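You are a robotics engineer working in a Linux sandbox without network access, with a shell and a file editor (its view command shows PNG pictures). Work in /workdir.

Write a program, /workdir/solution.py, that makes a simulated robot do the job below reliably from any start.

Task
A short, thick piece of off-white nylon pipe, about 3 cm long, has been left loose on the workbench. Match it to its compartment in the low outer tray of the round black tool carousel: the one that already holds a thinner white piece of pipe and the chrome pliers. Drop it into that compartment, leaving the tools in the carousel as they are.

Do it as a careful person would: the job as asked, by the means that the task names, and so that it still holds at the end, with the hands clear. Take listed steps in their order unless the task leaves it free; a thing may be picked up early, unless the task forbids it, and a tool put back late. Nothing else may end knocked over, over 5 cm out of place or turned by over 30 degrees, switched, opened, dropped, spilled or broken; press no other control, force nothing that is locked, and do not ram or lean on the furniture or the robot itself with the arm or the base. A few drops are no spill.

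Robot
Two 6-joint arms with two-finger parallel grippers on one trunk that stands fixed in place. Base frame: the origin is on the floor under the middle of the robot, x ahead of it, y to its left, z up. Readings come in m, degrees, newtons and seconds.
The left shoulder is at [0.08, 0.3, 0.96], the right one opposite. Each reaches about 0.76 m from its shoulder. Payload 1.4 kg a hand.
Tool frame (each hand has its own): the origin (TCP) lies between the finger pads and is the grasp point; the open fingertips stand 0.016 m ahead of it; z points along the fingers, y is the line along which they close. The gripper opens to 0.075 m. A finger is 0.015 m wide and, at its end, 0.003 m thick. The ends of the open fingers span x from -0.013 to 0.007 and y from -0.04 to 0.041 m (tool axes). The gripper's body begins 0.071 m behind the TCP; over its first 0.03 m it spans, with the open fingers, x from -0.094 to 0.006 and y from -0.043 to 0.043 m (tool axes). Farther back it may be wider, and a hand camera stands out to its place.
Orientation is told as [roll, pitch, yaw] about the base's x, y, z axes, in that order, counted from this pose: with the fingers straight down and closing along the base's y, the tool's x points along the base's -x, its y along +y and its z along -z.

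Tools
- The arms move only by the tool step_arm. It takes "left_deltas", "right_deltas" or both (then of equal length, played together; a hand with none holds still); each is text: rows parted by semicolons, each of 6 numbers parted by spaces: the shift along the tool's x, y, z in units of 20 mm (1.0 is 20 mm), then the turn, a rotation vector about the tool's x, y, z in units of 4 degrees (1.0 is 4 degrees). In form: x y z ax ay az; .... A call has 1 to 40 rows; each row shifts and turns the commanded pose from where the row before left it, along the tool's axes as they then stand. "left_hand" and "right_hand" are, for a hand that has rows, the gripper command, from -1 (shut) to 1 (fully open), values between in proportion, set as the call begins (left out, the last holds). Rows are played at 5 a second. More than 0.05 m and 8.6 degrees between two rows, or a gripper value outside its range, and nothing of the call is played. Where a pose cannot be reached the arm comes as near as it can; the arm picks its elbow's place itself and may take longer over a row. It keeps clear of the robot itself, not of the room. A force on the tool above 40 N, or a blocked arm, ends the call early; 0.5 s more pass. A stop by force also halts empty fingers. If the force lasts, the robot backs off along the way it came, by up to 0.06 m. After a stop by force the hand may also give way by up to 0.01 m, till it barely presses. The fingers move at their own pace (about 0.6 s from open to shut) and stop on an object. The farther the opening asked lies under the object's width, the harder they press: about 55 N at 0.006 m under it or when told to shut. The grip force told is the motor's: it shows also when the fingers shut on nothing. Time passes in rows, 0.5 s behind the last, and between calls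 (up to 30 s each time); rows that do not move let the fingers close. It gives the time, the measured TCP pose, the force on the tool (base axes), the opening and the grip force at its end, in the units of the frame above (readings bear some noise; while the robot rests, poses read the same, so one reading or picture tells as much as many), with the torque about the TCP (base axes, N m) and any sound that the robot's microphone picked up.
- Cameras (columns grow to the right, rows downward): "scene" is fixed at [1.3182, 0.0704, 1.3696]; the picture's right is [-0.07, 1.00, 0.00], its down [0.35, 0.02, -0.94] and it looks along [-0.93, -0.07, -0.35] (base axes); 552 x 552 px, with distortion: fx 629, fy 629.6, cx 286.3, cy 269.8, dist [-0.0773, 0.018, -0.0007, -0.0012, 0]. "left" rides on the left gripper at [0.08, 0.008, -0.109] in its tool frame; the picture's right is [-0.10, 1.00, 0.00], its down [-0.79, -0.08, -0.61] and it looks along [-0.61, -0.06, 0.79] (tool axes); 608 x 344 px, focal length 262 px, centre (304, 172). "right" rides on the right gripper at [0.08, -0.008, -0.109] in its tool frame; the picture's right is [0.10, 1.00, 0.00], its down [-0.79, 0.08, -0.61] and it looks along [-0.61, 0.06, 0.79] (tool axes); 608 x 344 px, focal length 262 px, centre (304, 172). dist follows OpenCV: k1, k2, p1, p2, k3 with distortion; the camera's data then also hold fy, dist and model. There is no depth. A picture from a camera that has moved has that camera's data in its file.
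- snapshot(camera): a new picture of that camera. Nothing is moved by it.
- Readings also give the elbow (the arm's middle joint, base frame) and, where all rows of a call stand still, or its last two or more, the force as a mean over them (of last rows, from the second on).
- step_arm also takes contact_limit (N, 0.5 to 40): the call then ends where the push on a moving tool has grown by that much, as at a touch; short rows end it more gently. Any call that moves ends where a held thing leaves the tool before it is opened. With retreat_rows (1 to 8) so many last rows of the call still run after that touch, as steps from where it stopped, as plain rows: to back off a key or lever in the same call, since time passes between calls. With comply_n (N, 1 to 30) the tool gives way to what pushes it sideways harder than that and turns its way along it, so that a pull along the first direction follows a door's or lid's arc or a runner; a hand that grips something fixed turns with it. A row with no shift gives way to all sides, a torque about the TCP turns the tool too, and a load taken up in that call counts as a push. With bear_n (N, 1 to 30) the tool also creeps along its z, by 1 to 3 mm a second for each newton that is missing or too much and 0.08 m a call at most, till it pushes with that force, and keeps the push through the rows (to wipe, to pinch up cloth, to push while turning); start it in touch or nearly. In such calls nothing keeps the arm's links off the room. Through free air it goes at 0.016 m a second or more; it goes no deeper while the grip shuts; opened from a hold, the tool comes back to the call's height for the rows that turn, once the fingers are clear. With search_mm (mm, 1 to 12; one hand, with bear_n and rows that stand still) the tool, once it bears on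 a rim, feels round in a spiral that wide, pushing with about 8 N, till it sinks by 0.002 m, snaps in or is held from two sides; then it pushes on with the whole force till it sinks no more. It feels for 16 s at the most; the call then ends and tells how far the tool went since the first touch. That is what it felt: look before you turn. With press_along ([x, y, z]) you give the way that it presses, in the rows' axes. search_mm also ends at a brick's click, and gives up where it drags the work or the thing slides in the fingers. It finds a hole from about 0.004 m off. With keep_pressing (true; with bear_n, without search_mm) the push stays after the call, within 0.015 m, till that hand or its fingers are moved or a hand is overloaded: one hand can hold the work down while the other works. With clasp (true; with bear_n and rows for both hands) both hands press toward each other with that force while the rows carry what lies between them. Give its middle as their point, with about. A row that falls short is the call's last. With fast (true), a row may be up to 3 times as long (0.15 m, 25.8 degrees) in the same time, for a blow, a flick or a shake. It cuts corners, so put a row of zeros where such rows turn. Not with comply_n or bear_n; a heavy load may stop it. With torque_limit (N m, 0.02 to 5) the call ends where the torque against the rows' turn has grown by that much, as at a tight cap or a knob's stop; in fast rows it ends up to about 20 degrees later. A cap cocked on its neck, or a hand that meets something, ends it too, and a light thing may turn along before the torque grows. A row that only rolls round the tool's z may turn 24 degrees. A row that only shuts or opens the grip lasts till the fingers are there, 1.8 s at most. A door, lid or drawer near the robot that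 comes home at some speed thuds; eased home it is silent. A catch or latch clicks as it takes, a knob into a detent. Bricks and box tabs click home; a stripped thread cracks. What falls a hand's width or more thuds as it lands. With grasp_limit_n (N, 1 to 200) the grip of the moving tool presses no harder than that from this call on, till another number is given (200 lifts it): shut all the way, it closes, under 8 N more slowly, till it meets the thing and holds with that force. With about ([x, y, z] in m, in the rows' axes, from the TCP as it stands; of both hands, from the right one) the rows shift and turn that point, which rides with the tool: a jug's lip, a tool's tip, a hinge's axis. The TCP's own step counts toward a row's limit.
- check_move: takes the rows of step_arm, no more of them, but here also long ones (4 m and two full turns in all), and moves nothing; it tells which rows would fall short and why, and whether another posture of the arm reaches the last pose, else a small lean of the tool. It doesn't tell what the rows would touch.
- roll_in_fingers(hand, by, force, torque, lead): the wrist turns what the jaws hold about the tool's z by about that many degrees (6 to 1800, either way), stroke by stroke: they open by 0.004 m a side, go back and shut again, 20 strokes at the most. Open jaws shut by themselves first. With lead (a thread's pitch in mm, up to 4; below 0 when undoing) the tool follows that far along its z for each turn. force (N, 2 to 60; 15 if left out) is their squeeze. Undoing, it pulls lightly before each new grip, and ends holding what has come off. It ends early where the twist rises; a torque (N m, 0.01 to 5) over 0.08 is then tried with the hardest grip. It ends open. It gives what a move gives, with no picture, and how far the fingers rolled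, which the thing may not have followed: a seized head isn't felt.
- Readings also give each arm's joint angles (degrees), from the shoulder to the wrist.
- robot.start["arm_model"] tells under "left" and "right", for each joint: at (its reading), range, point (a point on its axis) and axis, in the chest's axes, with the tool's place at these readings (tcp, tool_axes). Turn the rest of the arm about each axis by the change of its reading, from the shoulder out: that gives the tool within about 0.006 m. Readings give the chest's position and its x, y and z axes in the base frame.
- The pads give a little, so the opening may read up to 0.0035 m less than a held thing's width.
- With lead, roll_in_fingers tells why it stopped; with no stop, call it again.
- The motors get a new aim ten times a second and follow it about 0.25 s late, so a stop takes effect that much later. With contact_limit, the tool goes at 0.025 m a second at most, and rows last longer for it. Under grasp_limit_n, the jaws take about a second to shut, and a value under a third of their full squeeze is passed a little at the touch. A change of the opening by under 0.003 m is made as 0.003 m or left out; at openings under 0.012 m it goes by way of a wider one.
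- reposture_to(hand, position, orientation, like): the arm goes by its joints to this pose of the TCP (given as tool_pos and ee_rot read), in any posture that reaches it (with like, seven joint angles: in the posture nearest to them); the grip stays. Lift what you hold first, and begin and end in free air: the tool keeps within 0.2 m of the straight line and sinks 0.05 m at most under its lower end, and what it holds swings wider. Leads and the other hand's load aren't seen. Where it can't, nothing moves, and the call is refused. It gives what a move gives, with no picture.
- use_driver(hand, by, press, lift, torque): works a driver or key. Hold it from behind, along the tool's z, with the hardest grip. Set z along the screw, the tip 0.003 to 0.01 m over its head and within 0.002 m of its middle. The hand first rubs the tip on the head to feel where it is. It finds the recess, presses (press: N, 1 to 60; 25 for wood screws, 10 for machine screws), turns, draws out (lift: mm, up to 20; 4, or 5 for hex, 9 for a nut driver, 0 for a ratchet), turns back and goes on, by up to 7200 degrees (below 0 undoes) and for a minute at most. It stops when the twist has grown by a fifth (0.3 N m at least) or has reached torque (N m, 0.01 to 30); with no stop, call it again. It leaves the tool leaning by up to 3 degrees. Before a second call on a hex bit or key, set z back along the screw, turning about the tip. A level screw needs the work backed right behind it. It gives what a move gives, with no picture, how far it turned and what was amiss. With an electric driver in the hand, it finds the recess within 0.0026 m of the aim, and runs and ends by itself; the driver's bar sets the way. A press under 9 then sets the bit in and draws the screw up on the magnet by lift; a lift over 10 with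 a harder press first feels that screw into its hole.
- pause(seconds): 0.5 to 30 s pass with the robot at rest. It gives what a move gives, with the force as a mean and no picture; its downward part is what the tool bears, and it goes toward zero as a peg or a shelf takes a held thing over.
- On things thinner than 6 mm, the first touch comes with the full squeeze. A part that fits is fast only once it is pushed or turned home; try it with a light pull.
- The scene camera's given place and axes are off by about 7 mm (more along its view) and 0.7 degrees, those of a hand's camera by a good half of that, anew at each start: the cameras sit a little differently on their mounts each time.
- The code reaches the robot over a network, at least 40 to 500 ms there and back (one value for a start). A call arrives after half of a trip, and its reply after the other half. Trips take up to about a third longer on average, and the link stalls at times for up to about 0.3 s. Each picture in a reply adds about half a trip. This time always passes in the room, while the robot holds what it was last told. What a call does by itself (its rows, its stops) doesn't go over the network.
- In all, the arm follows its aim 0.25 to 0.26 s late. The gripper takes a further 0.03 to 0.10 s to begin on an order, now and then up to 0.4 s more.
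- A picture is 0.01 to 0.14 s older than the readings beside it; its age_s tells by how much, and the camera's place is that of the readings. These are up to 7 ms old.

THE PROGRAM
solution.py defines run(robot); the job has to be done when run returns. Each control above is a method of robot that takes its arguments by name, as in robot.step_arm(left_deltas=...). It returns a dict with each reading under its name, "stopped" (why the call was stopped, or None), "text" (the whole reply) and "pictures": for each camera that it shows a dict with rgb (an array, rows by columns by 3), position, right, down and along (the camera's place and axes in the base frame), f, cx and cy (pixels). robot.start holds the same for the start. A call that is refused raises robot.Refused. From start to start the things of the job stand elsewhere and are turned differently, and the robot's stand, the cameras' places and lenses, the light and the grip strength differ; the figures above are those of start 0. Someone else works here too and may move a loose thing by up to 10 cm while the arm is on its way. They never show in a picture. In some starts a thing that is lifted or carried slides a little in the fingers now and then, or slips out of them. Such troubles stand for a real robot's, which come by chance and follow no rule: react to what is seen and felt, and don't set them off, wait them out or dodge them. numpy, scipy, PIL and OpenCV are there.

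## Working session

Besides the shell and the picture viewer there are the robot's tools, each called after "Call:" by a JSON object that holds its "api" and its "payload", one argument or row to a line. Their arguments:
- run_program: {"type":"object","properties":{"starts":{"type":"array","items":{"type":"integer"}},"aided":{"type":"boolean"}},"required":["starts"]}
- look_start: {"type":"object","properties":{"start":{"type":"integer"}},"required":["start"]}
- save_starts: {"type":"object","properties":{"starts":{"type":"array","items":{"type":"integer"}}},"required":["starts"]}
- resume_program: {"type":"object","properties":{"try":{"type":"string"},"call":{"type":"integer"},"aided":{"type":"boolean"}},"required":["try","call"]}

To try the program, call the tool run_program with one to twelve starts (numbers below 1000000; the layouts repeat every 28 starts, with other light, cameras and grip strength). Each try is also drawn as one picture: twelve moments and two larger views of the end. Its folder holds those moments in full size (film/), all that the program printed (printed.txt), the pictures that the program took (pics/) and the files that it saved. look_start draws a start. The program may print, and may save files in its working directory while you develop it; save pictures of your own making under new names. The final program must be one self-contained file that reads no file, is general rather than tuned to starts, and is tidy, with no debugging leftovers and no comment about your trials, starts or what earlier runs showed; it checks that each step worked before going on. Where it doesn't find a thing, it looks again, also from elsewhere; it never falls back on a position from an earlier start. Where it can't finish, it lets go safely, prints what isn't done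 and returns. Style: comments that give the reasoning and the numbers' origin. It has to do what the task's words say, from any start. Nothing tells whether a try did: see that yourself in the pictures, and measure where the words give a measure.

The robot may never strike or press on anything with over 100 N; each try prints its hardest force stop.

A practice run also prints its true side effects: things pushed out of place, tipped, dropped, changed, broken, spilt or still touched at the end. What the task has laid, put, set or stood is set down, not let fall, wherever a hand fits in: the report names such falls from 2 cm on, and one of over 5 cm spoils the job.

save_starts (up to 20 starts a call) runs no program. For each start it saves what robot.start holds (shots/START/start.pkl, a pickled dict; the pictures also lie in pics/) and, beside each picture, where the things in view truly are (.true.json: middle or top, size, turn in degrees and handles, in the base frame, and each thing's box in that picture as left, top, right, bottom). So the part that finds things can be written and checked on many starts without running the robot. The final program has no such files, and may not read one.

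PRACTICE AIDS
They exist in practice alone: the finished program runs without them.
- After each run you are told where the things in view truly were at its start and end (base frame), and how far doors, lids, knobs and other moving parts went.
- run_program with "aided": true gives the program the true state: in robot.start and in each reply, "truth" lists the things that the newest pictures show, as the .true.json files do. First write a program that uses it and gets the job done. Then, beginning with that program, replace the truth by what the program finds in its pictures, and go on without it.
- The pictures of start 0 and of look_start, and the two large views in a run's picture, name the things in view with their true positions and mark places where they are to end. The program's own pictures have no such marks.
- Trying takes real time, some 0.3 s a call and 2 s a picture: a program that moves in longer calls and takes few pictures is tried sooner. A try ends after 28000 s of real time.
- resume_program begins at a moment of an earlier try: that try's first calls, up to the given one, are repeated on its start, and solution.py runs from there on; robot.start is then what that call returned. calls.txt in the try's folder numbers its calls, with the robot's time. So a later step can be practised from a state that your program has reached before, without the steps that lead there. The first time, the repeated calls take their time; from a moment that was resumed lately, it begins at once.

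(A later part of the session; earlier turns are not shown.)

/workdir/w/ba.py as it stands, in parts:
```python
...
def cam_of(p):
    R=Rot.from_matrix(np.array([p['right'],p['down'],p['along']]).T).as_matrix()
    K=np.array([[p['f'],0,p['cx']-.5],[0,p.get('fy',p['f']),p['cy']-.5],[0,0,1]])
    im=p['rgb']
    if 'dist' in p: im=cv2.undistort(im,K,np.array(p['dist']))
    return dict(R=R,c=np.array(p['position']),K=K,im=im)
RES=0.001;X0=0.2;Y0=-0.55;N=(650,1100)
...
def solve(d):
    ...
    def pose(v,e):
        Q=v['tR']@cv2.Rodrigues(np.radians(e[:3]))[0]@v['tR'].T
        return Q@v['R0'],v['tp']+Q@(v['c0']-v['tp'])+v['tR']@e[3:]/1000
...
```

View /workdir/w/z.png

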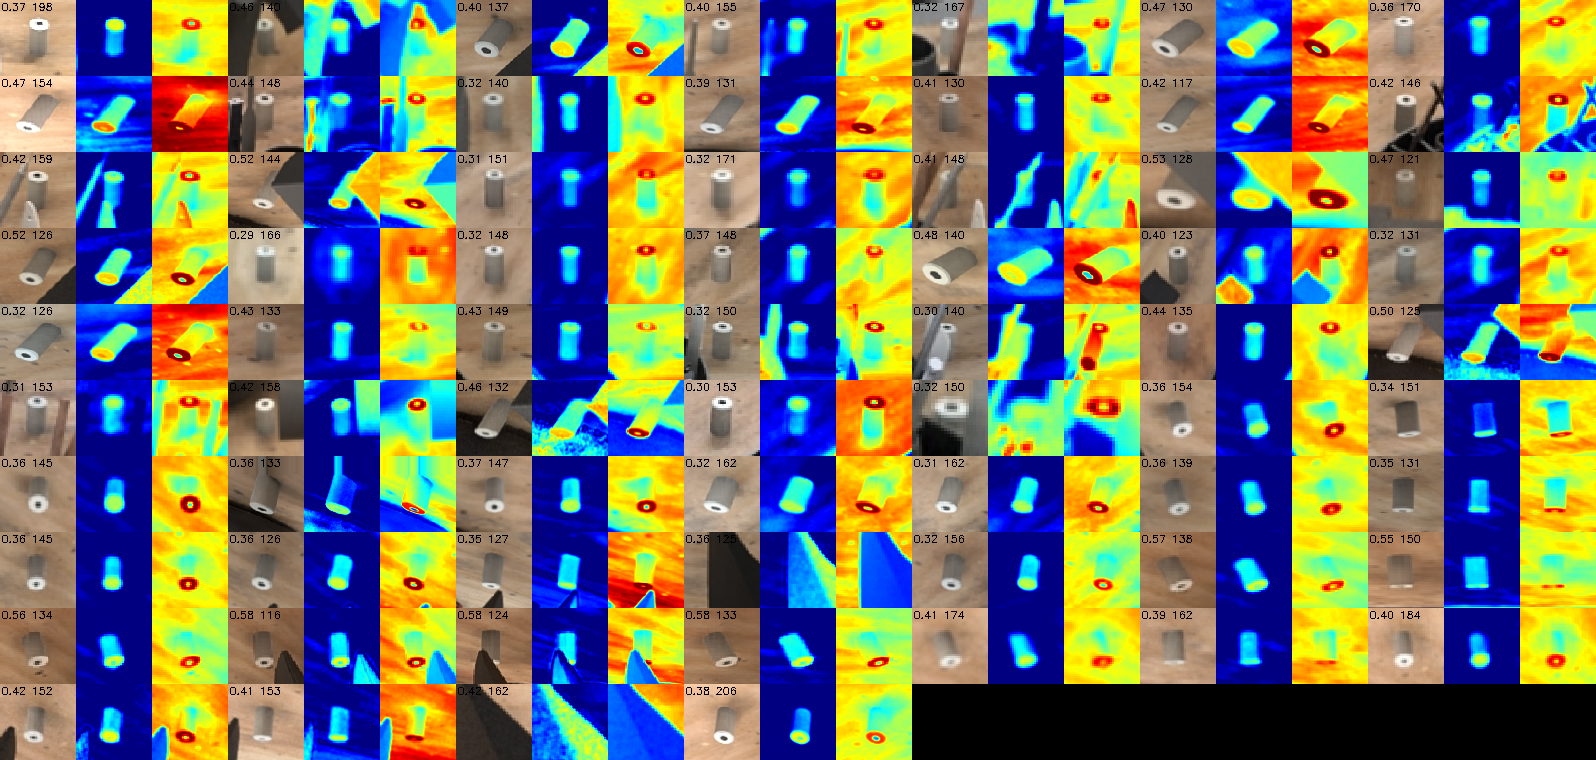

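```bash
cd /workdir; mkdir -p src; cat > src/a_head.py <<'EOF'
"""Put the loose thick nylon pipe into its compartment of the tool carousel.

The arms' readings are off by millimetres and degrees, so every picture is first
registered to the earlier ones by the grain of the bench. That yields where the hand
truly is. The pipe, the tray and the compartment are found in the registered pictures.
One hand takes the pipe by its upper half and lowers it into the compartment, leaning
back so far that it stays clear of the tools. If that hand can't get at the pipe, the
other one first stands it where both reach.

Lengths are in metres and angles in degrees unless a name says otherwise.
"""
from collections import namedtuple
from itertools import product

import cv2
import numpy as np
from scipy.spatial.transform import Rotation

# Measures of the bench and the things on it.
BENCH_Z = 0.85          # nominal; a difference goes into the hands' estimated error
PIPE_RADIUS, PIPE_LENGTH = 0.008, 0.027
THIN_RADIUS = 0.0045    # the thin pipe's top is level with the tray's rim
RIM_RADIUS, RIM_Z = 0.122, BENCH_Z + 0.038
HUB_RADIUS = 0.080      # inner wall of the tray
FLOOR_Z = BENCH_Z + 0.013
SECTOR = 60             # the tray has six compartments
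# Upright cylinders (radius, top) that hold the tray with its contents and the tools.
CAROUSEL_HULL = ((0.124, BENCH_Z + 0.09), (0.114, BENCH_Z + 0.22))

# Measures of the hand, in tool axes.
FULL_OPENING = 0.075
TIP = np.array([0.007, 0.0, 0.016])   # the fingertips' edge on the camera's side
TIP_THICKNESS = 0.003
# A finger's sections from tip to root: z, x of its sloping edge, thickness.
FINGER = ((0.016, -0.005, TIP_THICKNESS), (-0.035, -0.050, 0.019), (-0.052, -0.093, 0.024),
          (-0.068, -0.093, 0.026))

# The part of the bench's plane that the arms can reach, as a raster.
MAP_CORNER, MAP_CELL, MAP_SHAPE = np.array([0.2, -0.55]), 0.0015, (480, 734)

UP = np.array([0.0, 0.0, 1.0])
Pose = namedtuple("Pose", "pos rot")            # rot holds the tool's axes as columns
Pipe = namedtuple("Pipe", "centre axis score")


class Failure(Exception):
    """A step did not work; the text says which."""


# ---------------------------------------------------------------- geometry

def unit(v):
    return v / (np.linalg.norm(v, axis=-1, keepdims=True) + 1e-12)


def level(heading):
    """Level unit vector(s) for heading(s) counted from x toward y."""
    rad = np.radians(heading)
    return np.stack([np.cos(rad), np.sin(rad), np.zeros_like(rad)], -1)


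def heading_of(v):
    return np.degrees(np.arctan2(v[1], v[0]))


def wrap(angle):
    return (angle + 180) % 360 - 180


def at_height(point, z):
    return np.array([point[0], point[1], z])


def level_distance(a, b):
    return np.linalg.norm((a - b)[..., :2], axis=-1)


def turn(rotvec):
    return Rotation.from_rotvec(rotvec).as_matrix()


def rotvec_of(rot):
    return Rotation.from_matrix(rot).as_rotvec()


def axes_matrix(axes):
    """The proper rotation nearest to three rounded axes."""
    return Rotation.from_matrix(np.array(axes).T).as_matrix()


def tool_rotation(roll_pitch_yaw):
    fingers_down = np.diag([-1.0, 1.0, -1.0])
    return Rotation.from_euler("xyz", roll_pitch_yaw, degrees=True).as_matrix() @ fingers_down


def tip_pose(tip, lean, heading):
    """Fingertips at `tip`, pointing `lean` off straight down toward `heading`."""
    rot = tool_rotation([0, -lean, heading])
    return Pose(tip - rot @ TIP, rot)


def tip_of(pose):
    return pose.pos + pose.rot @ TIP


def shifted(pose, shift):
    return Pose(pose.pos + shift, pose.rot)


def level_grid(middle, reach, step):
    """Points on a level square raster round `middle`."""
    ticks = np.arange(-round(reach / step), round(reach / step) + 1) * step
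    x, y = np.meshgrid(ticks, ticks)
    return middle + np.column_stack([x.ravel(), y.ravel(), np.zeros(x.size)])


def finger_corners(width, side):
    return np.array([[x, side * (width / 2 + y), z] for z, edge, thickness in FINGER
                     for x in (TIP[0] + 0.001, edge) for y in (0, thickness)])


def body_corners(width):
    """The rails behind the fingers; their sliders stand out when open and when shut."""
    half = max(0.052, width / 2 + FINGER[-1][2])
    return np.array(list(product((-0.094, 0.008), (-half, half), (-0.058, -0.09))))


EOF
cat > src/b_view.py <<'EOF'
# ---------------------------------------------------------------- pictures

class Mount:
    """Where a hand's camera sits in its tool frame."""

    def __init__(self, picture, pose):
        self.rot = pose.rot.T @ axes_matrix([picture[k] for k in ("right", "down", "along")])
        self.given_pos = self.pos = pose.rot.T @ (picture["position"] - pose.pos)
        self.sightings = []

    def refine(self, view):
        """The given place is some 4 mm off. The two open fingertips, whose distance is
        known, tell the true one; the median drops pictures with dark things behind them."""
        if view.width < FULL_OPENING - 0.002:
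            return
        normal, aim, lines = np.zeros((3, 3)), np.zeros(3), []
        for side in (-1, 1):
            tip = TIP + [0, side * (view.width + TIP_THICKNESS) / 2, 0]
            guess = view.lens @ self.rot.T @ (tip - self.given_pos)
            pixel = self.find_tip(view.rgb[..., 0], guess[:2] / guess[2])
            if pixel is None:
                return
            ray = unit(self.rot @ np.linalg.solve(view.lens, [*pixel, 1.0]))
            across = np.eye(3) - np.outer(ray, ray)
            normal, aim = normal + across, aim + across @ tip
            lines.append((across, tip))
        pos = np.linalg.solve(normal, aim)
        miss = max(np.linalg.norm(across @ (pos - tip)) for across, tip in lines)
        if miss < 0.001 and np.linalg.norm(pos - self.given_pos) < 0.025:
            self.sightings.append(pos)
            self.pos = np.median(self.sightings, axis=0)

    @staticmethod
    def find_tip(red, guess, half=36, zoom=4):
        """The top of the dark wedge that enters the window round `guess` from below."""
        left, top = np.round(guess).astype(int) - half
        window = cv2.resize(red[top:top + 2 * half, left:left + 2 * half], None,
                            fx=zoom, fy=zoom, interpolation=cv2.INTER_CUBIC)
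        dark = cv2.threshold(window, 0, 1, cv2.THRESH_BINARY_INV | cv2.THRESH_OTSU)[1]
        labels = cv2.connectedComponents(dark)[1]
        if not labels[-1].any():
            return None
        rows, cols = np.nonzero(labels == 1 + np.bincount(labels[-1])[1:].argmax())
        end = cols[rows <= rows.min() + 1.5 * zoom]
        neck = cols[rows <= rows.min() + 12 * zoom]
        # A bare fingertip is 5 px wide at its end and about 16 px wide 12 px farther down.
        if rows.min() == 0 or np.ptp(end) > 9 * zoom or not 11 < np.ptp(neck) / zoom < 22:
            return None
        return np.array([left, top]) + np.array([end.mean() + 0.5, rows.min()]) / zoom - 0.5


class View:
    """A picture with its camera's pose. `read` is the tool's pose as the motors tell it
    (for the scene camera its own given pose); `place` corrects that."""

    def __init__(self, camera, picture, mount=None, width=None):
        self.camera, self.mount, self.width = camera, mount, width
        self.focal = picture["f"]
        self.lens = np.array([[self.focal, 0, picture["cx"] - 0.5],
                              [0, picture.get("fy", self.focal), picture["cy"] - 0.5], [0, 0, 1]])
        self.rgb = np.ascontiguousarray(picture["rgb"], np.uint8)
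        if picture.get("dist") is not None:
            self.rgb = cv2.undistort(self.rgb, self.lens, np.array(picture["dist"], float))
        rot = axes_matrix([picture[k] for k in ("right", "down", "along")])
        self.read = Pose(np.array(picture["position"], float), rot)
        unhidden = np.ones(self.rgb.shape[:2], np.uint8)
        if mount:
            rot = rot @ mount.rot.T
            self.read = Pose(self.read.pos - rot @ mount.given_pos, rot)
            mount.refine(self)
            self.blank_own_hand(unhidden)
        self.place(np.zeros(6))

        # Logarithms make contrasts independent of exposure and colour cast. Wood is
        # warm (red over blue); nylon, steel and the black plastic are neutral.
        smooth = cv2.GaussianBlur(self.rgb.astype(np.float32), (0, 0), 0.6) + 8
        self.light = np.log(smooth.mean(2))
        self.warmth = np.log(smooth[..., 0] / smooth[..., 2])
        self.unhidden = unhidden.astype(np.float32)
        self.wood, self.dark = self.classify()

    def blank_own_hand(self, mask):
        for part in (finger_corners(self.width, -1), finger_corners(self.width, 1),
                     body_corners(self.width)):
            seen = (part - self.mount.pos) @ self.mount.rot @ self.lens.T
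            outline = cv2.convexHull(np.round(seen[:, :2] / seen[:, 2:]).astype(np.int32))
            cv2.fillConvexPoly(mask, outline, 0)

    def classify(self):
        """Masks of bare wood and of black things, judged against this picture's wood,
        which is the warmer half of what shows of the bench's plane."""
        points = level_grid(np.array([0.65, 0.0, BENCH_Z]), 0.35, 0.005)
        light, warmth = self.sample(self.light, points), self.sample(self.warmth, points)
        lit = np.isfinite(light)
        if lit.sum() < 50:
            return 0 * self.unhidden, 0 * self.unhidden
        lit &= light > np.percentile(light[lit], 80) - 0.6
        warm = lit & (warmth >= np.median(warmth[lit]))
        dimmer = np.median(light[warm]) - self.light
        cooler = np.median(warmth[warm]) - cv2.GaussianBlur(self.warmth, (0, 0), 1.0)
        return self.unhidden * ((dimmer < 0.6) & (cooler < 0.24)), self.unhidden * (dimmer > 0.6)

    def place(self, error):
        """`error`: a turn in the tool's axes (radians), then a shift in the base frame."""
        self.error = error
        self.tool = Pose(self.read.pos + error[3:], self.read.rot @ turn(error[:3]))
        self.pos, self.rot = self.tool
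        if self.mount:
            self.pos, self.rot = self.pos + self.rot @ self.mount.pos, self.rot @ self.mount.rot

    def sample(self, image, points):
        """The image's values where `points` show; NaN out of view and behind the hand."""
        seen = ((points - self.pos).reshape(-1, 3) @ (self.rot @ self.lens.T)).astype(np.float32)
        pixels = np.where(seen[:, 2:] > 0.01, seen[:, :2] / np.maximum(seen[:, 2:], 0.01), -9)
        count = len(pixels)
        # remap wants a two-dimensional table with sides under 32768.
        table = np.pad(pixels.clip(-9, 9999), ((0, -count % 1024), (0, 0))).reshape(-1, 1024, 2)
        values, shown = (cv2.remap(layer, table, None, cv2.INTER_LINEAR).ravel()[:count]
                         for layer in (image, self.unhidden))
        return np.where(shown > 0.99, values, np.nan).reshape(points.shape[:-1])

    def cast(self, pixels, z):
        """Where the pixels' rays meet the level plane at height z."""
        rays = np.column_stack([pixels, np.ones(len(pixels))]) @ np.linalg.inv(self.lens).T
        rays = rays @ self.rot.T
        return self.pos + rays * (z - self.pos[2]) / np.minimum(rays[:, 2:], -1e-3)


class Plan:
    """The wood's grain in a view, redrawn as if seen from straight above."""

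    def __init__(self, view):
        self.view, self.error = view, view.error
        corner = at_height(MAP_CORNER, BENCH_Z) - view.pos
        to_ray = np.column_stack([[0, MAP_CELL, 0], [MAP_CELL, 0, 0], corner])
        self.to_pixel = view.lens @ view.rot.T @ to_ray
        wood = cv2.morphologyEx(view.wood, cv2.MORPH_CLOSE, np.ones((7, 7)))   # keeps the knots
        wood, light = (cv2.warpPerspective(image, self.to_pixel, MAP_SHAPE[::-1],
                                           flags=cv2.WARP_INVERSE_MAP | cv2.INTER_LINEAR)
                       for image in (cv2.erode(wood, np.ones((5, 5))), view.light))
        rows, cols = np.ogrid[:MAP_SHAPE[0], :MAP_SHAPE[1]]
        ahead = self.to_pixel[2, 0] * cols + self.to_pixel[2, 1] * rows + self.to_pixel[2, 2] > 0
        range2 = (corner[0] + rows * MAP_CELL) ** 2 + (corner[1] + cols * MAP_CELL) ** 2
        pixel_length = (range2 + corner[2] ** 2) / (abs(corner[2]) * view.focal)
        self.valid = (wood > 0.99) & ahead & (pixel_length < 0.005)   # coarser shows no grain
        weight = self.valid.astype(np.float32)
        fine, broad = (cv2.GaussianBlur(light * weight, (0, 0), sigma)
                       / (cv2.GaussianBlur(weight, (0, 0), sigma) + 1e-6) for sigma in (0.8, 4))
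        self.grain = (fine - broad) * weight   # the band-pass removes the arms' soft shadows

    def match(self, other, reach, half=13):
        """Pixels of the same spots of grain in this view and the other, or None."""
        search = int(reach / MAP_CELL)
        edge = half + search
        both = cv2.erode((self.valid & other.valid).astype(np.uint8),
                         np.ones((2 * half - 4,) * 2), borderValue=0)
        spots = cv2.goodFeaturesToTrack(self.grain, 40, 0.02, half, mask=both, blockSize=11)
        if spots is None:
            return None
        mine, theirs = np.pad(self.grain, half), np.pad(other.grain, edge)
        pairs = []
        for x, y in spots[:, 0].astype(int):
            fit = cv2.matchTemplate(theirs[y:y + 2 * edge + 1, x:x + 2 * edge + 1],
                                    mine[y:y + 2 * half + 1, x:x + 2 * half + 1],
                                    cv2.TM_CCOEFF_NORMED)
            _, best, _, (u, v) = cv2.minMaxLoc(fit)
            if best > 0.7 and 0 < u < 2 * search and 0 < v < 2 * search:
                du, dv = ((a - b) / (2 * (a + b - 2 * best) - 1e-9)   # a parabola's top
                          for a, b in (fit[v, [u - 1, u + 1]], fit[[v - 1, v + 1], u]))
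                pairs.append([x, y, x + u + du - search, y + v + dv - search])
        if len(pairs) < 6:
            return None
        here, there = (np.ascontiguousarray(part) for part in np.hsplit(np.array(pairs), 2))
        agreed = cv2.estimateAffine2D(here, there, ransacReprojThreshold=1 + search / 15)[1]
        if agreed is None or agreed.sum() < max(6, len(pairs) / 2):
            return None
        agreed = agreed[:, 0] > 0
        return (cv2.perspectiveTransform(here[None, agreed], self.to_pixel)[0],
                cv2.perspectiveTransform(there[None, agreed], other.to_pixel)[0])


class BenchMap:
    """Finds the pose error of every view such that all agree on the bench's grain."""

    def __init__(self):
        self.views, self.plans, self.links = [], [], {}

    @staticmethod
    def covariance(camera_a, a, camera_b, b):
        """Prior covariance of the errors at two read poses, per component. The sizes are
        those of the robot's description: a hand has a lasting error of some degrees and
        millimetres, and a smaller one that drifts with its posture."""
        if camera_a != camera_b:
            return np.zeros(6)
        if camera_a == "scene":
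            return np.repeat([np.radians(0.5), 0.006], 3) ** 2
        apart = np.sum((a.pos - b.pos) ** 2) / 0.3 ** 2 + np.sum((a.rot - b.rot) ** 2) / 2
        return (np.repeat([np.radians(3.0), 0.005], 3) ** 2
                + np.repeat([np.radians(0.8), 0.004], 3) ** 2 * np.exp(-apart / 2))

    def prior_information(self):
        scatter = np.repeat([np.radians(0.07), 0.0004], 3) ** 2
        table = np.array([[self.covariance(a.camera, a.read, b.camera, b.read) + (a is b) * scatter
                           for b in self.views] for a in self.views])
        return np.linalg.inv(table.transpose(2, 0, 1))

    def error_at(self, hand, pose):
        """The error to expect at a pose, from those of the views (a Gaussian process)."""
        ties = np.array([self.covariance(hand, pose, v.camera, v.read) for v in self.views])
        errors = np.array([v.error for v in self.views])
        return np.einsum("ak,kab,bk->k", ties, self.information, errors)

    def add(self, view):
        new = len(self.views)
        self.views.append(view)
        self.information = self.prior_information()
        self.adjust()
        self.plans.append(Plan(view))
        # Till a camera has been tied in a few times its plan may lie 6 cm off.
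        ties = sum(self.views[a].camera == view.camera for a, _ in self.links)
        for reach in (0.06, 0.03, 0.008) if ties < 4 else (0.02, 0.006):
            overlap = [(self.plans[new].valid & plan.valid).sum() for plan in self.plans[:new]]
            for old in np.argsort(overlap)[::-1][:5]:
                pixels = self.plan(new).match(self.plan(old), reach)
                self.links.pop((new, old), None)
                if pixels:
                    self.links[new, old] = pixels
            self.adjust()
        return view

    def plan(self, index):
        """The view's plan, redrawn if its pose has changed by over 1 mm or 0.2 degrees."""
        change = np.abs(self.views[index].error - self.plans[index].error)
        if change[:3].max() > np.radians(0.2) or change[3:].max() > 0.001:
            self.plans[index] = Plan(self.views[index])
        return self.plans[index]

    def adjust(self):
        """Gauss-Newton on the gaps between matched spots, with Cauchy weights."""
        size = 6 * len(self.views)
        prior = np.zeros((size, size))
        for k in range(6):
            prior[k::6, k::6] = self.information[k]
        for tolerance in (100, 20, 5, 2, 2):   # in standard deviations
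            errors = np.concatenate([v.error for v in self.views])
            normal, pull = prior.copy(), -prior @ errors
            for (a, b), pixels in self.links.items():
                gap, slope = self.gaps(self.views[a], self.views[b], *pixels)
                weight = 1 / (1 + np.sum(gap ** 2, 1) / tolerance ** 2)
                slots = np.r_[6 * a:6 * a + 6, 6 * b:6 * b + 6]
                normal[np.ix_(slots, slots)] += np.einsum("n,nri,nrj->ij", weight, slope, slope)
                pull[slots] -= np.einsum("n,nri,nr->i", weight, slope, gap)
            errors += np.linalg.solve(normal, pull)
            for view, error in zip(self.views, errors.reshape(-1, 6)):
                view.place(error)

    @staticmethod
    def gaps(view_a, view_b, pixels_a, pixels_b):
        """The gaps in units of their noise, and their slopes by both views' errors."""
        spots_a, spots_b = view_a.cast(pixels_a, BENCH_Z), view_b.cast(pixels_b, BENCH_Z)
        spots = (spots_a + spots_b) / 2
        noise, slopes = np.eye(2) * 0.00015 ** 2, []
        for view, sign in ((view_a, 1), (view_b, -1)):
            rays = spots - view.pos
            onto_bench = (np.eye(3) - (rays / rays[:, 2:])[:, :, None] * UP)[:, :2]
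            swing = np.cross(view.tool.rot.T, (spots - view.tool.pos)[:, None]).transpose(0, 2, 1)
            slopes += [sign * onto_bench @ swing, sign * onto_bench]
            blur = np.sum(rays ** 2, 1) * (0.2 / view.focal) ** 2   # a match is good to 0.2 px
            noise = noise + blur[:, None, None] * onto_bench @ onto_bench.transpose(0, 2, 1)
        whiten = np.linalg.inv(np.linalg.cholesky(noise))
        gap = (whiten @ (spots_a - spots_b)[:, :2, None])[..., 0]
        return gap, whiten @ np.concatenate(slopes, 2)


EOF
cat > w/dev.py <<'EOF'
import glob,pickle,json,sys,time
src=''.join(open(f).read() for f in sorted(glob.glob('/workdir/src/*.py')))
open('/workdir/w/_all.py','w').write(src)
exec(compile(src,'/workdir/w/_all.py','exec'))
np.set_printoptions(precision=3,suppress=True,linewidth=200)
def mounts(S):
    return {h:Mount(S['pictures'][h],Pose(np.array(S[h+'_tool_pos']),tool_rotation(S[h+'_ee_rot']))) for h in ('left','right')}
def truth(i):
    T={}
    for c in ['scene','left','right']:
        for t in json.load(open(f'/workdir/shots/{i%28}/pics/000_{c}.true.json'))['things']: T.setdefault(t['name'],t)
    if 'tool carousel' in T: c=np.array(T['tool carousel']['centre'])
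    else: c=np.array(T['carousel front pocket']['top'])+[.082,.057,0]
    p=np.array(T['thick nylon spacer']['centre']);p[2]=.8635
    return p,at_height(c.round(2),RIM_Z)
def old_map(s,sel=None):
    L=pickle.load(open(f'/workdir/runs/005_start{s}/log.pkl','rb'));M=mounts(L[0]);B=BenchMap()
    for i,r in enumerate(L):
        if sel and i not in sel: continue
        for h,p in r['pictures'].items():
            if h=='scene' and i: continue
            v=B.add(View(h,p,M.get(h),r.get(h+'_width')));v.i=i;v.first=v.error.copy()
    return B,M
EOF
cat > w/t.py <<'EOF'
exec(open('w/dev.py').read())
D={'left':[],'right':[]};ims=[]
for i in range(28):
    S=pickle.load(open(f'shots/{i}/start.pkl','rb'));M=mounts(S)
    for h in M:
        v=View(h,S['pictures'][h],M[h],S[h+'_width'])
        if M[h].sightings: D[h].append((M[h].pos-M[h].given_pos)*1000)
        else: print('no tips',i,h)
for h in D: print(h,len(D[h]),np.mean(D[h],0),np.std(D[h],0))
for s in (6,26,13,4):
    t=time.time();B,M=old_map(s);print(s,time.time()-t,len(B.links))
    for h in M: print(h,len(M[h].sightings),np.std(M[h].sightings,0)*1000,(M[h].pos-M[h].given_pos)*1000)
    for k,v in enumerate(B.views):
        if v.i in (1,2,3,5,11,15,18,21): print(' ',v.i,v.camera,sum(k==a for a,b in B.links),np.degrees(v.error[:3]).round(2),(v.error[3:]*1000).round(1),'first',np.degrees(v.first-v.error)[:3].round(2),((v.first-v.error)[3:]*1000).round(1))
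        if v.i in ({6:(4,),26:(3,),13:(16,),4:(0,)}[s]):
            im=v.rgb[:,:,::-1].copy();im[v.wood>0,1]=220;im[v.dark>0,2]=160;im[v.unhidden==0,0]=160;ims.append(cv2.resize(im,(608,344)))
    B.plans=None;pickle.dump(B,open(f'w/B{s}.pkl','wb'))
cv2.imwrite('w/z.png',np.vstack([np.hstack(ims[i:i+2]) for i in (0,2,4)]))
EOF
python3 w/t.py
```

```text
no tips 0 left
no tips 0 right
no tips 2 left
no tips 4 left
no tips 4 right
no tips 5 left
no tips 5 right
no tips 7 left
no tips 7 right
no tips 8 left
no tips 8 right
no tips 9 left
no tips 14 left
no tips 14 right
no tips 15 left
no tips 15 right
no tips 20 left
no tips 23 left
no tips 23 right
no tips 27 left
no tips 27 right
left 16 [ 0.356 -0.071  2.711] [4.812 2.034 4.457]
right 19 [-0.383  0.277  0.902] [4.148 2.261 3.809]
6 7.721247673034668 102
left 4 [0.061 0.018 0.105] [ 5.119 -0.102 -3.481]
right 7 [0.065 0.027 0.091] [ 2.077  4.093 -4.286]
  1 right 2 [ 0.07 -2.05 -0.22] [0.9 0.8 1.7] first [ 0.18 -0.26  0.21] [-3.2  0.8 -0. ]
  2 right 4 [ 0.69 -1.9  -0.35] [0.2 2.2 3.9] first [ 0.05 -0.09 -0.06] [-1.8 -0.6  0.2]
  3 right 5 [ 1.17 -1.4  -0.7 ] [-0.5  2.5  4.9] first [-0.07  0.02 -0.09] [-1.1 -0.7  0.3]
  5 right 5 [ 0.8  -1.24 -1.2 ] [-2.   3.4  6.7] first [-0.07  0.01 -0.05] [-1.1 -0.9  0.3]
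  11 right 5 [ 0.64 -1.35 -1.08] [-3.6  4.8  4.6] first [-0.08  0.01 -0.06] [-1.3 -1.2  0.2]
  15 left 5 [-2.49 -0.26  3.39] [0.4 1.6 2.8] first [ 0.05 -0.02  0.04] [-0.5 -1.   0. ]
  18 left 5 [-2.09 -0.34  3.68] [-1.  -2.3  3.1] first [-0.03 -0.   -0.07] [-0.8 -0.4  0. ]
  21 left 5 [-2.41 -0.39  3.73] [ 0.4 -3.3  2.3] first [0. 0. 0.] [0. 0. 0.]
26 7.1678547859191895 97
left 2 [0.058 0.001 0.098] [3.943 0.963 6.594]
right 6 [0.079 0.035 0.13 ] [-5.831  1.106  4.896]
  1 right 2 [0.18 2.48 0.51] [3.5 1.1 1.6] first [-0.01  0.02 -0.17] [-1.6 -4.1  1.7]
  2 right 4 [-0.16  2.52  1.03] [ 2.5 -2.8 -0.8] first [-0.01  0.07 -0.03] [-2.1 -2.8  2.4]
  3 right 4 [-0.83  2.41  1.54] [ 3.5 -3.9 -3.3] first [-0.01  0.02  0.02] [-1.4 -2.6  1.3]
  5 right 5 [-1.03  2.44  1.71] [ 4.1 -0.9 -6.6] first [0.05 0.04 0.07] [-1.1 -2.4  0.3]
  11 right 5 [0.18 2.99 0.51] [ 6.  -6.7 -8.8] first [ 0.   -0.01  0.  ] [-2.4 -1.2  0.4]
  15 left 5 [-1.79 -2.15 -0.75] [2.7 2.4 6.4] first [ 0.01 -0.01  0.03] [-1.7 -0.   0.8]
  18 left 5 [-1.3  -1.99 -0.39] [ 1.3 -1.7  7.9] first [-0.05 -0.   -0.08] [-1.7 -0.   0.4]
  21 left 5 [-1.71 -2.01 -0.29] [-0.7 -4.2  5.2] first [0. 0. 0.] [0. 0. 0.]
13 7.458263635635376 101
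left 2 [0.061 0.025 0.094] [2.605 2.812 4.293]
right 5 [0.223 0.027 0.164] [ 9.835 -3.367 -3.179]
  1 right 2 [-0.06 -0.92  2.68] [1.5 2.9 1.7] first [-0.25  0.02 -0.26] [-2.5 -3.1 -0.1]
  2 right 4 [ 0.29 -0.78  2.87] [-1.2  1.2  2.4] first [-0.05  0.07 -0.04] [-2.8 -2.2  0.6]
  3 right 5 [ 0.51 -0.51  2.73] [-2.8  0.4  2.9] first [-0.02 -0.08 -0.06] [-2.2 -1.9  0.4]
  5 right 5 [ 0.21 -0.34  2.34] [-2.4  2.3  3.3] first [-0.02 -0.02 -0.03] [-1.9 -2.1  0.2]
  11 right 5 [ 0.2  -0.29  2.24] [-3.7  2.5  1.6] first [-0.03 -0.01 -0.05] [-1.5 -1.5  0.1]
  15 left 5 [-2.77 -2.    0.73] [1.  1.5 5.4] first [ 0.01 -0.02  0.03] [-0.8 -1.7  0. ]
  18 left 5 [-2.1  -2.1   1.04] [ 0.3 -3.6  6.8] first [-0.05 -0.01 -0.11] [-1.3 -0.1  0.2]
  21 left 5 [-2.44 -2.17  1.16] [ 0.3 -6.3  5.2] first [0. 0. 0.] [0. 0. 0.]
4 7.618434906005859 100
left 2 [0.082 0.016 0.005] [ 5.24  -4.025 -3.541]
right 6 [0.127 0.025 0.122] [ 0.637 -0.514 -4.374]
  1 right 2 [-1.09  0.4   1.59] [3.3 1.  1.9] first [-0.03  0.08 -0.14] [-2.2 -4.9  0.8]
  2 right 3 [-0.82  0.28  1.76] [ 2.2 -1.1  1.2] first [-0.15  0.09 -0.1 ] [-2.  -3.9  1.2]
  3 right 4 [-0.64  0.11  1.76] [ 1.5 -3.9  1. ] first [-0.17 -0.03 -0.14] [-2.2 -3.4  0.5]
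  5 right 5 [-0.76  0.13  1.49] [ 0.6 -1.6  0.7] first [-0.14  0.   -0.13] [-2.  -3.9  0.2]
  11 right 5 [-0.64  0.99  1.12] [ 1.2 -4.4 -2.5] first [-0.14  0.02 -0.12] [-3.6 -3.4  0.3]
  15 left 5 [-1.46 -4.46 -2.31] [ 1.8 -3.2  7.4] first [ 0.03 -0.02 -0.  ] [-2.1 -1.3  0. ]
  18 left 5 [-0.67 -4.34 -2.19] [-1.3 -6.7 10.5] first [-0.06 -0.03 -0.11] [-2.3 -0.4  0.2]
  21 left 5 [-0.71 -4.21 -2.31] [ -4.2 -11.7   9.2] first [0. 0. 0.] [0. 0. 0.]
```

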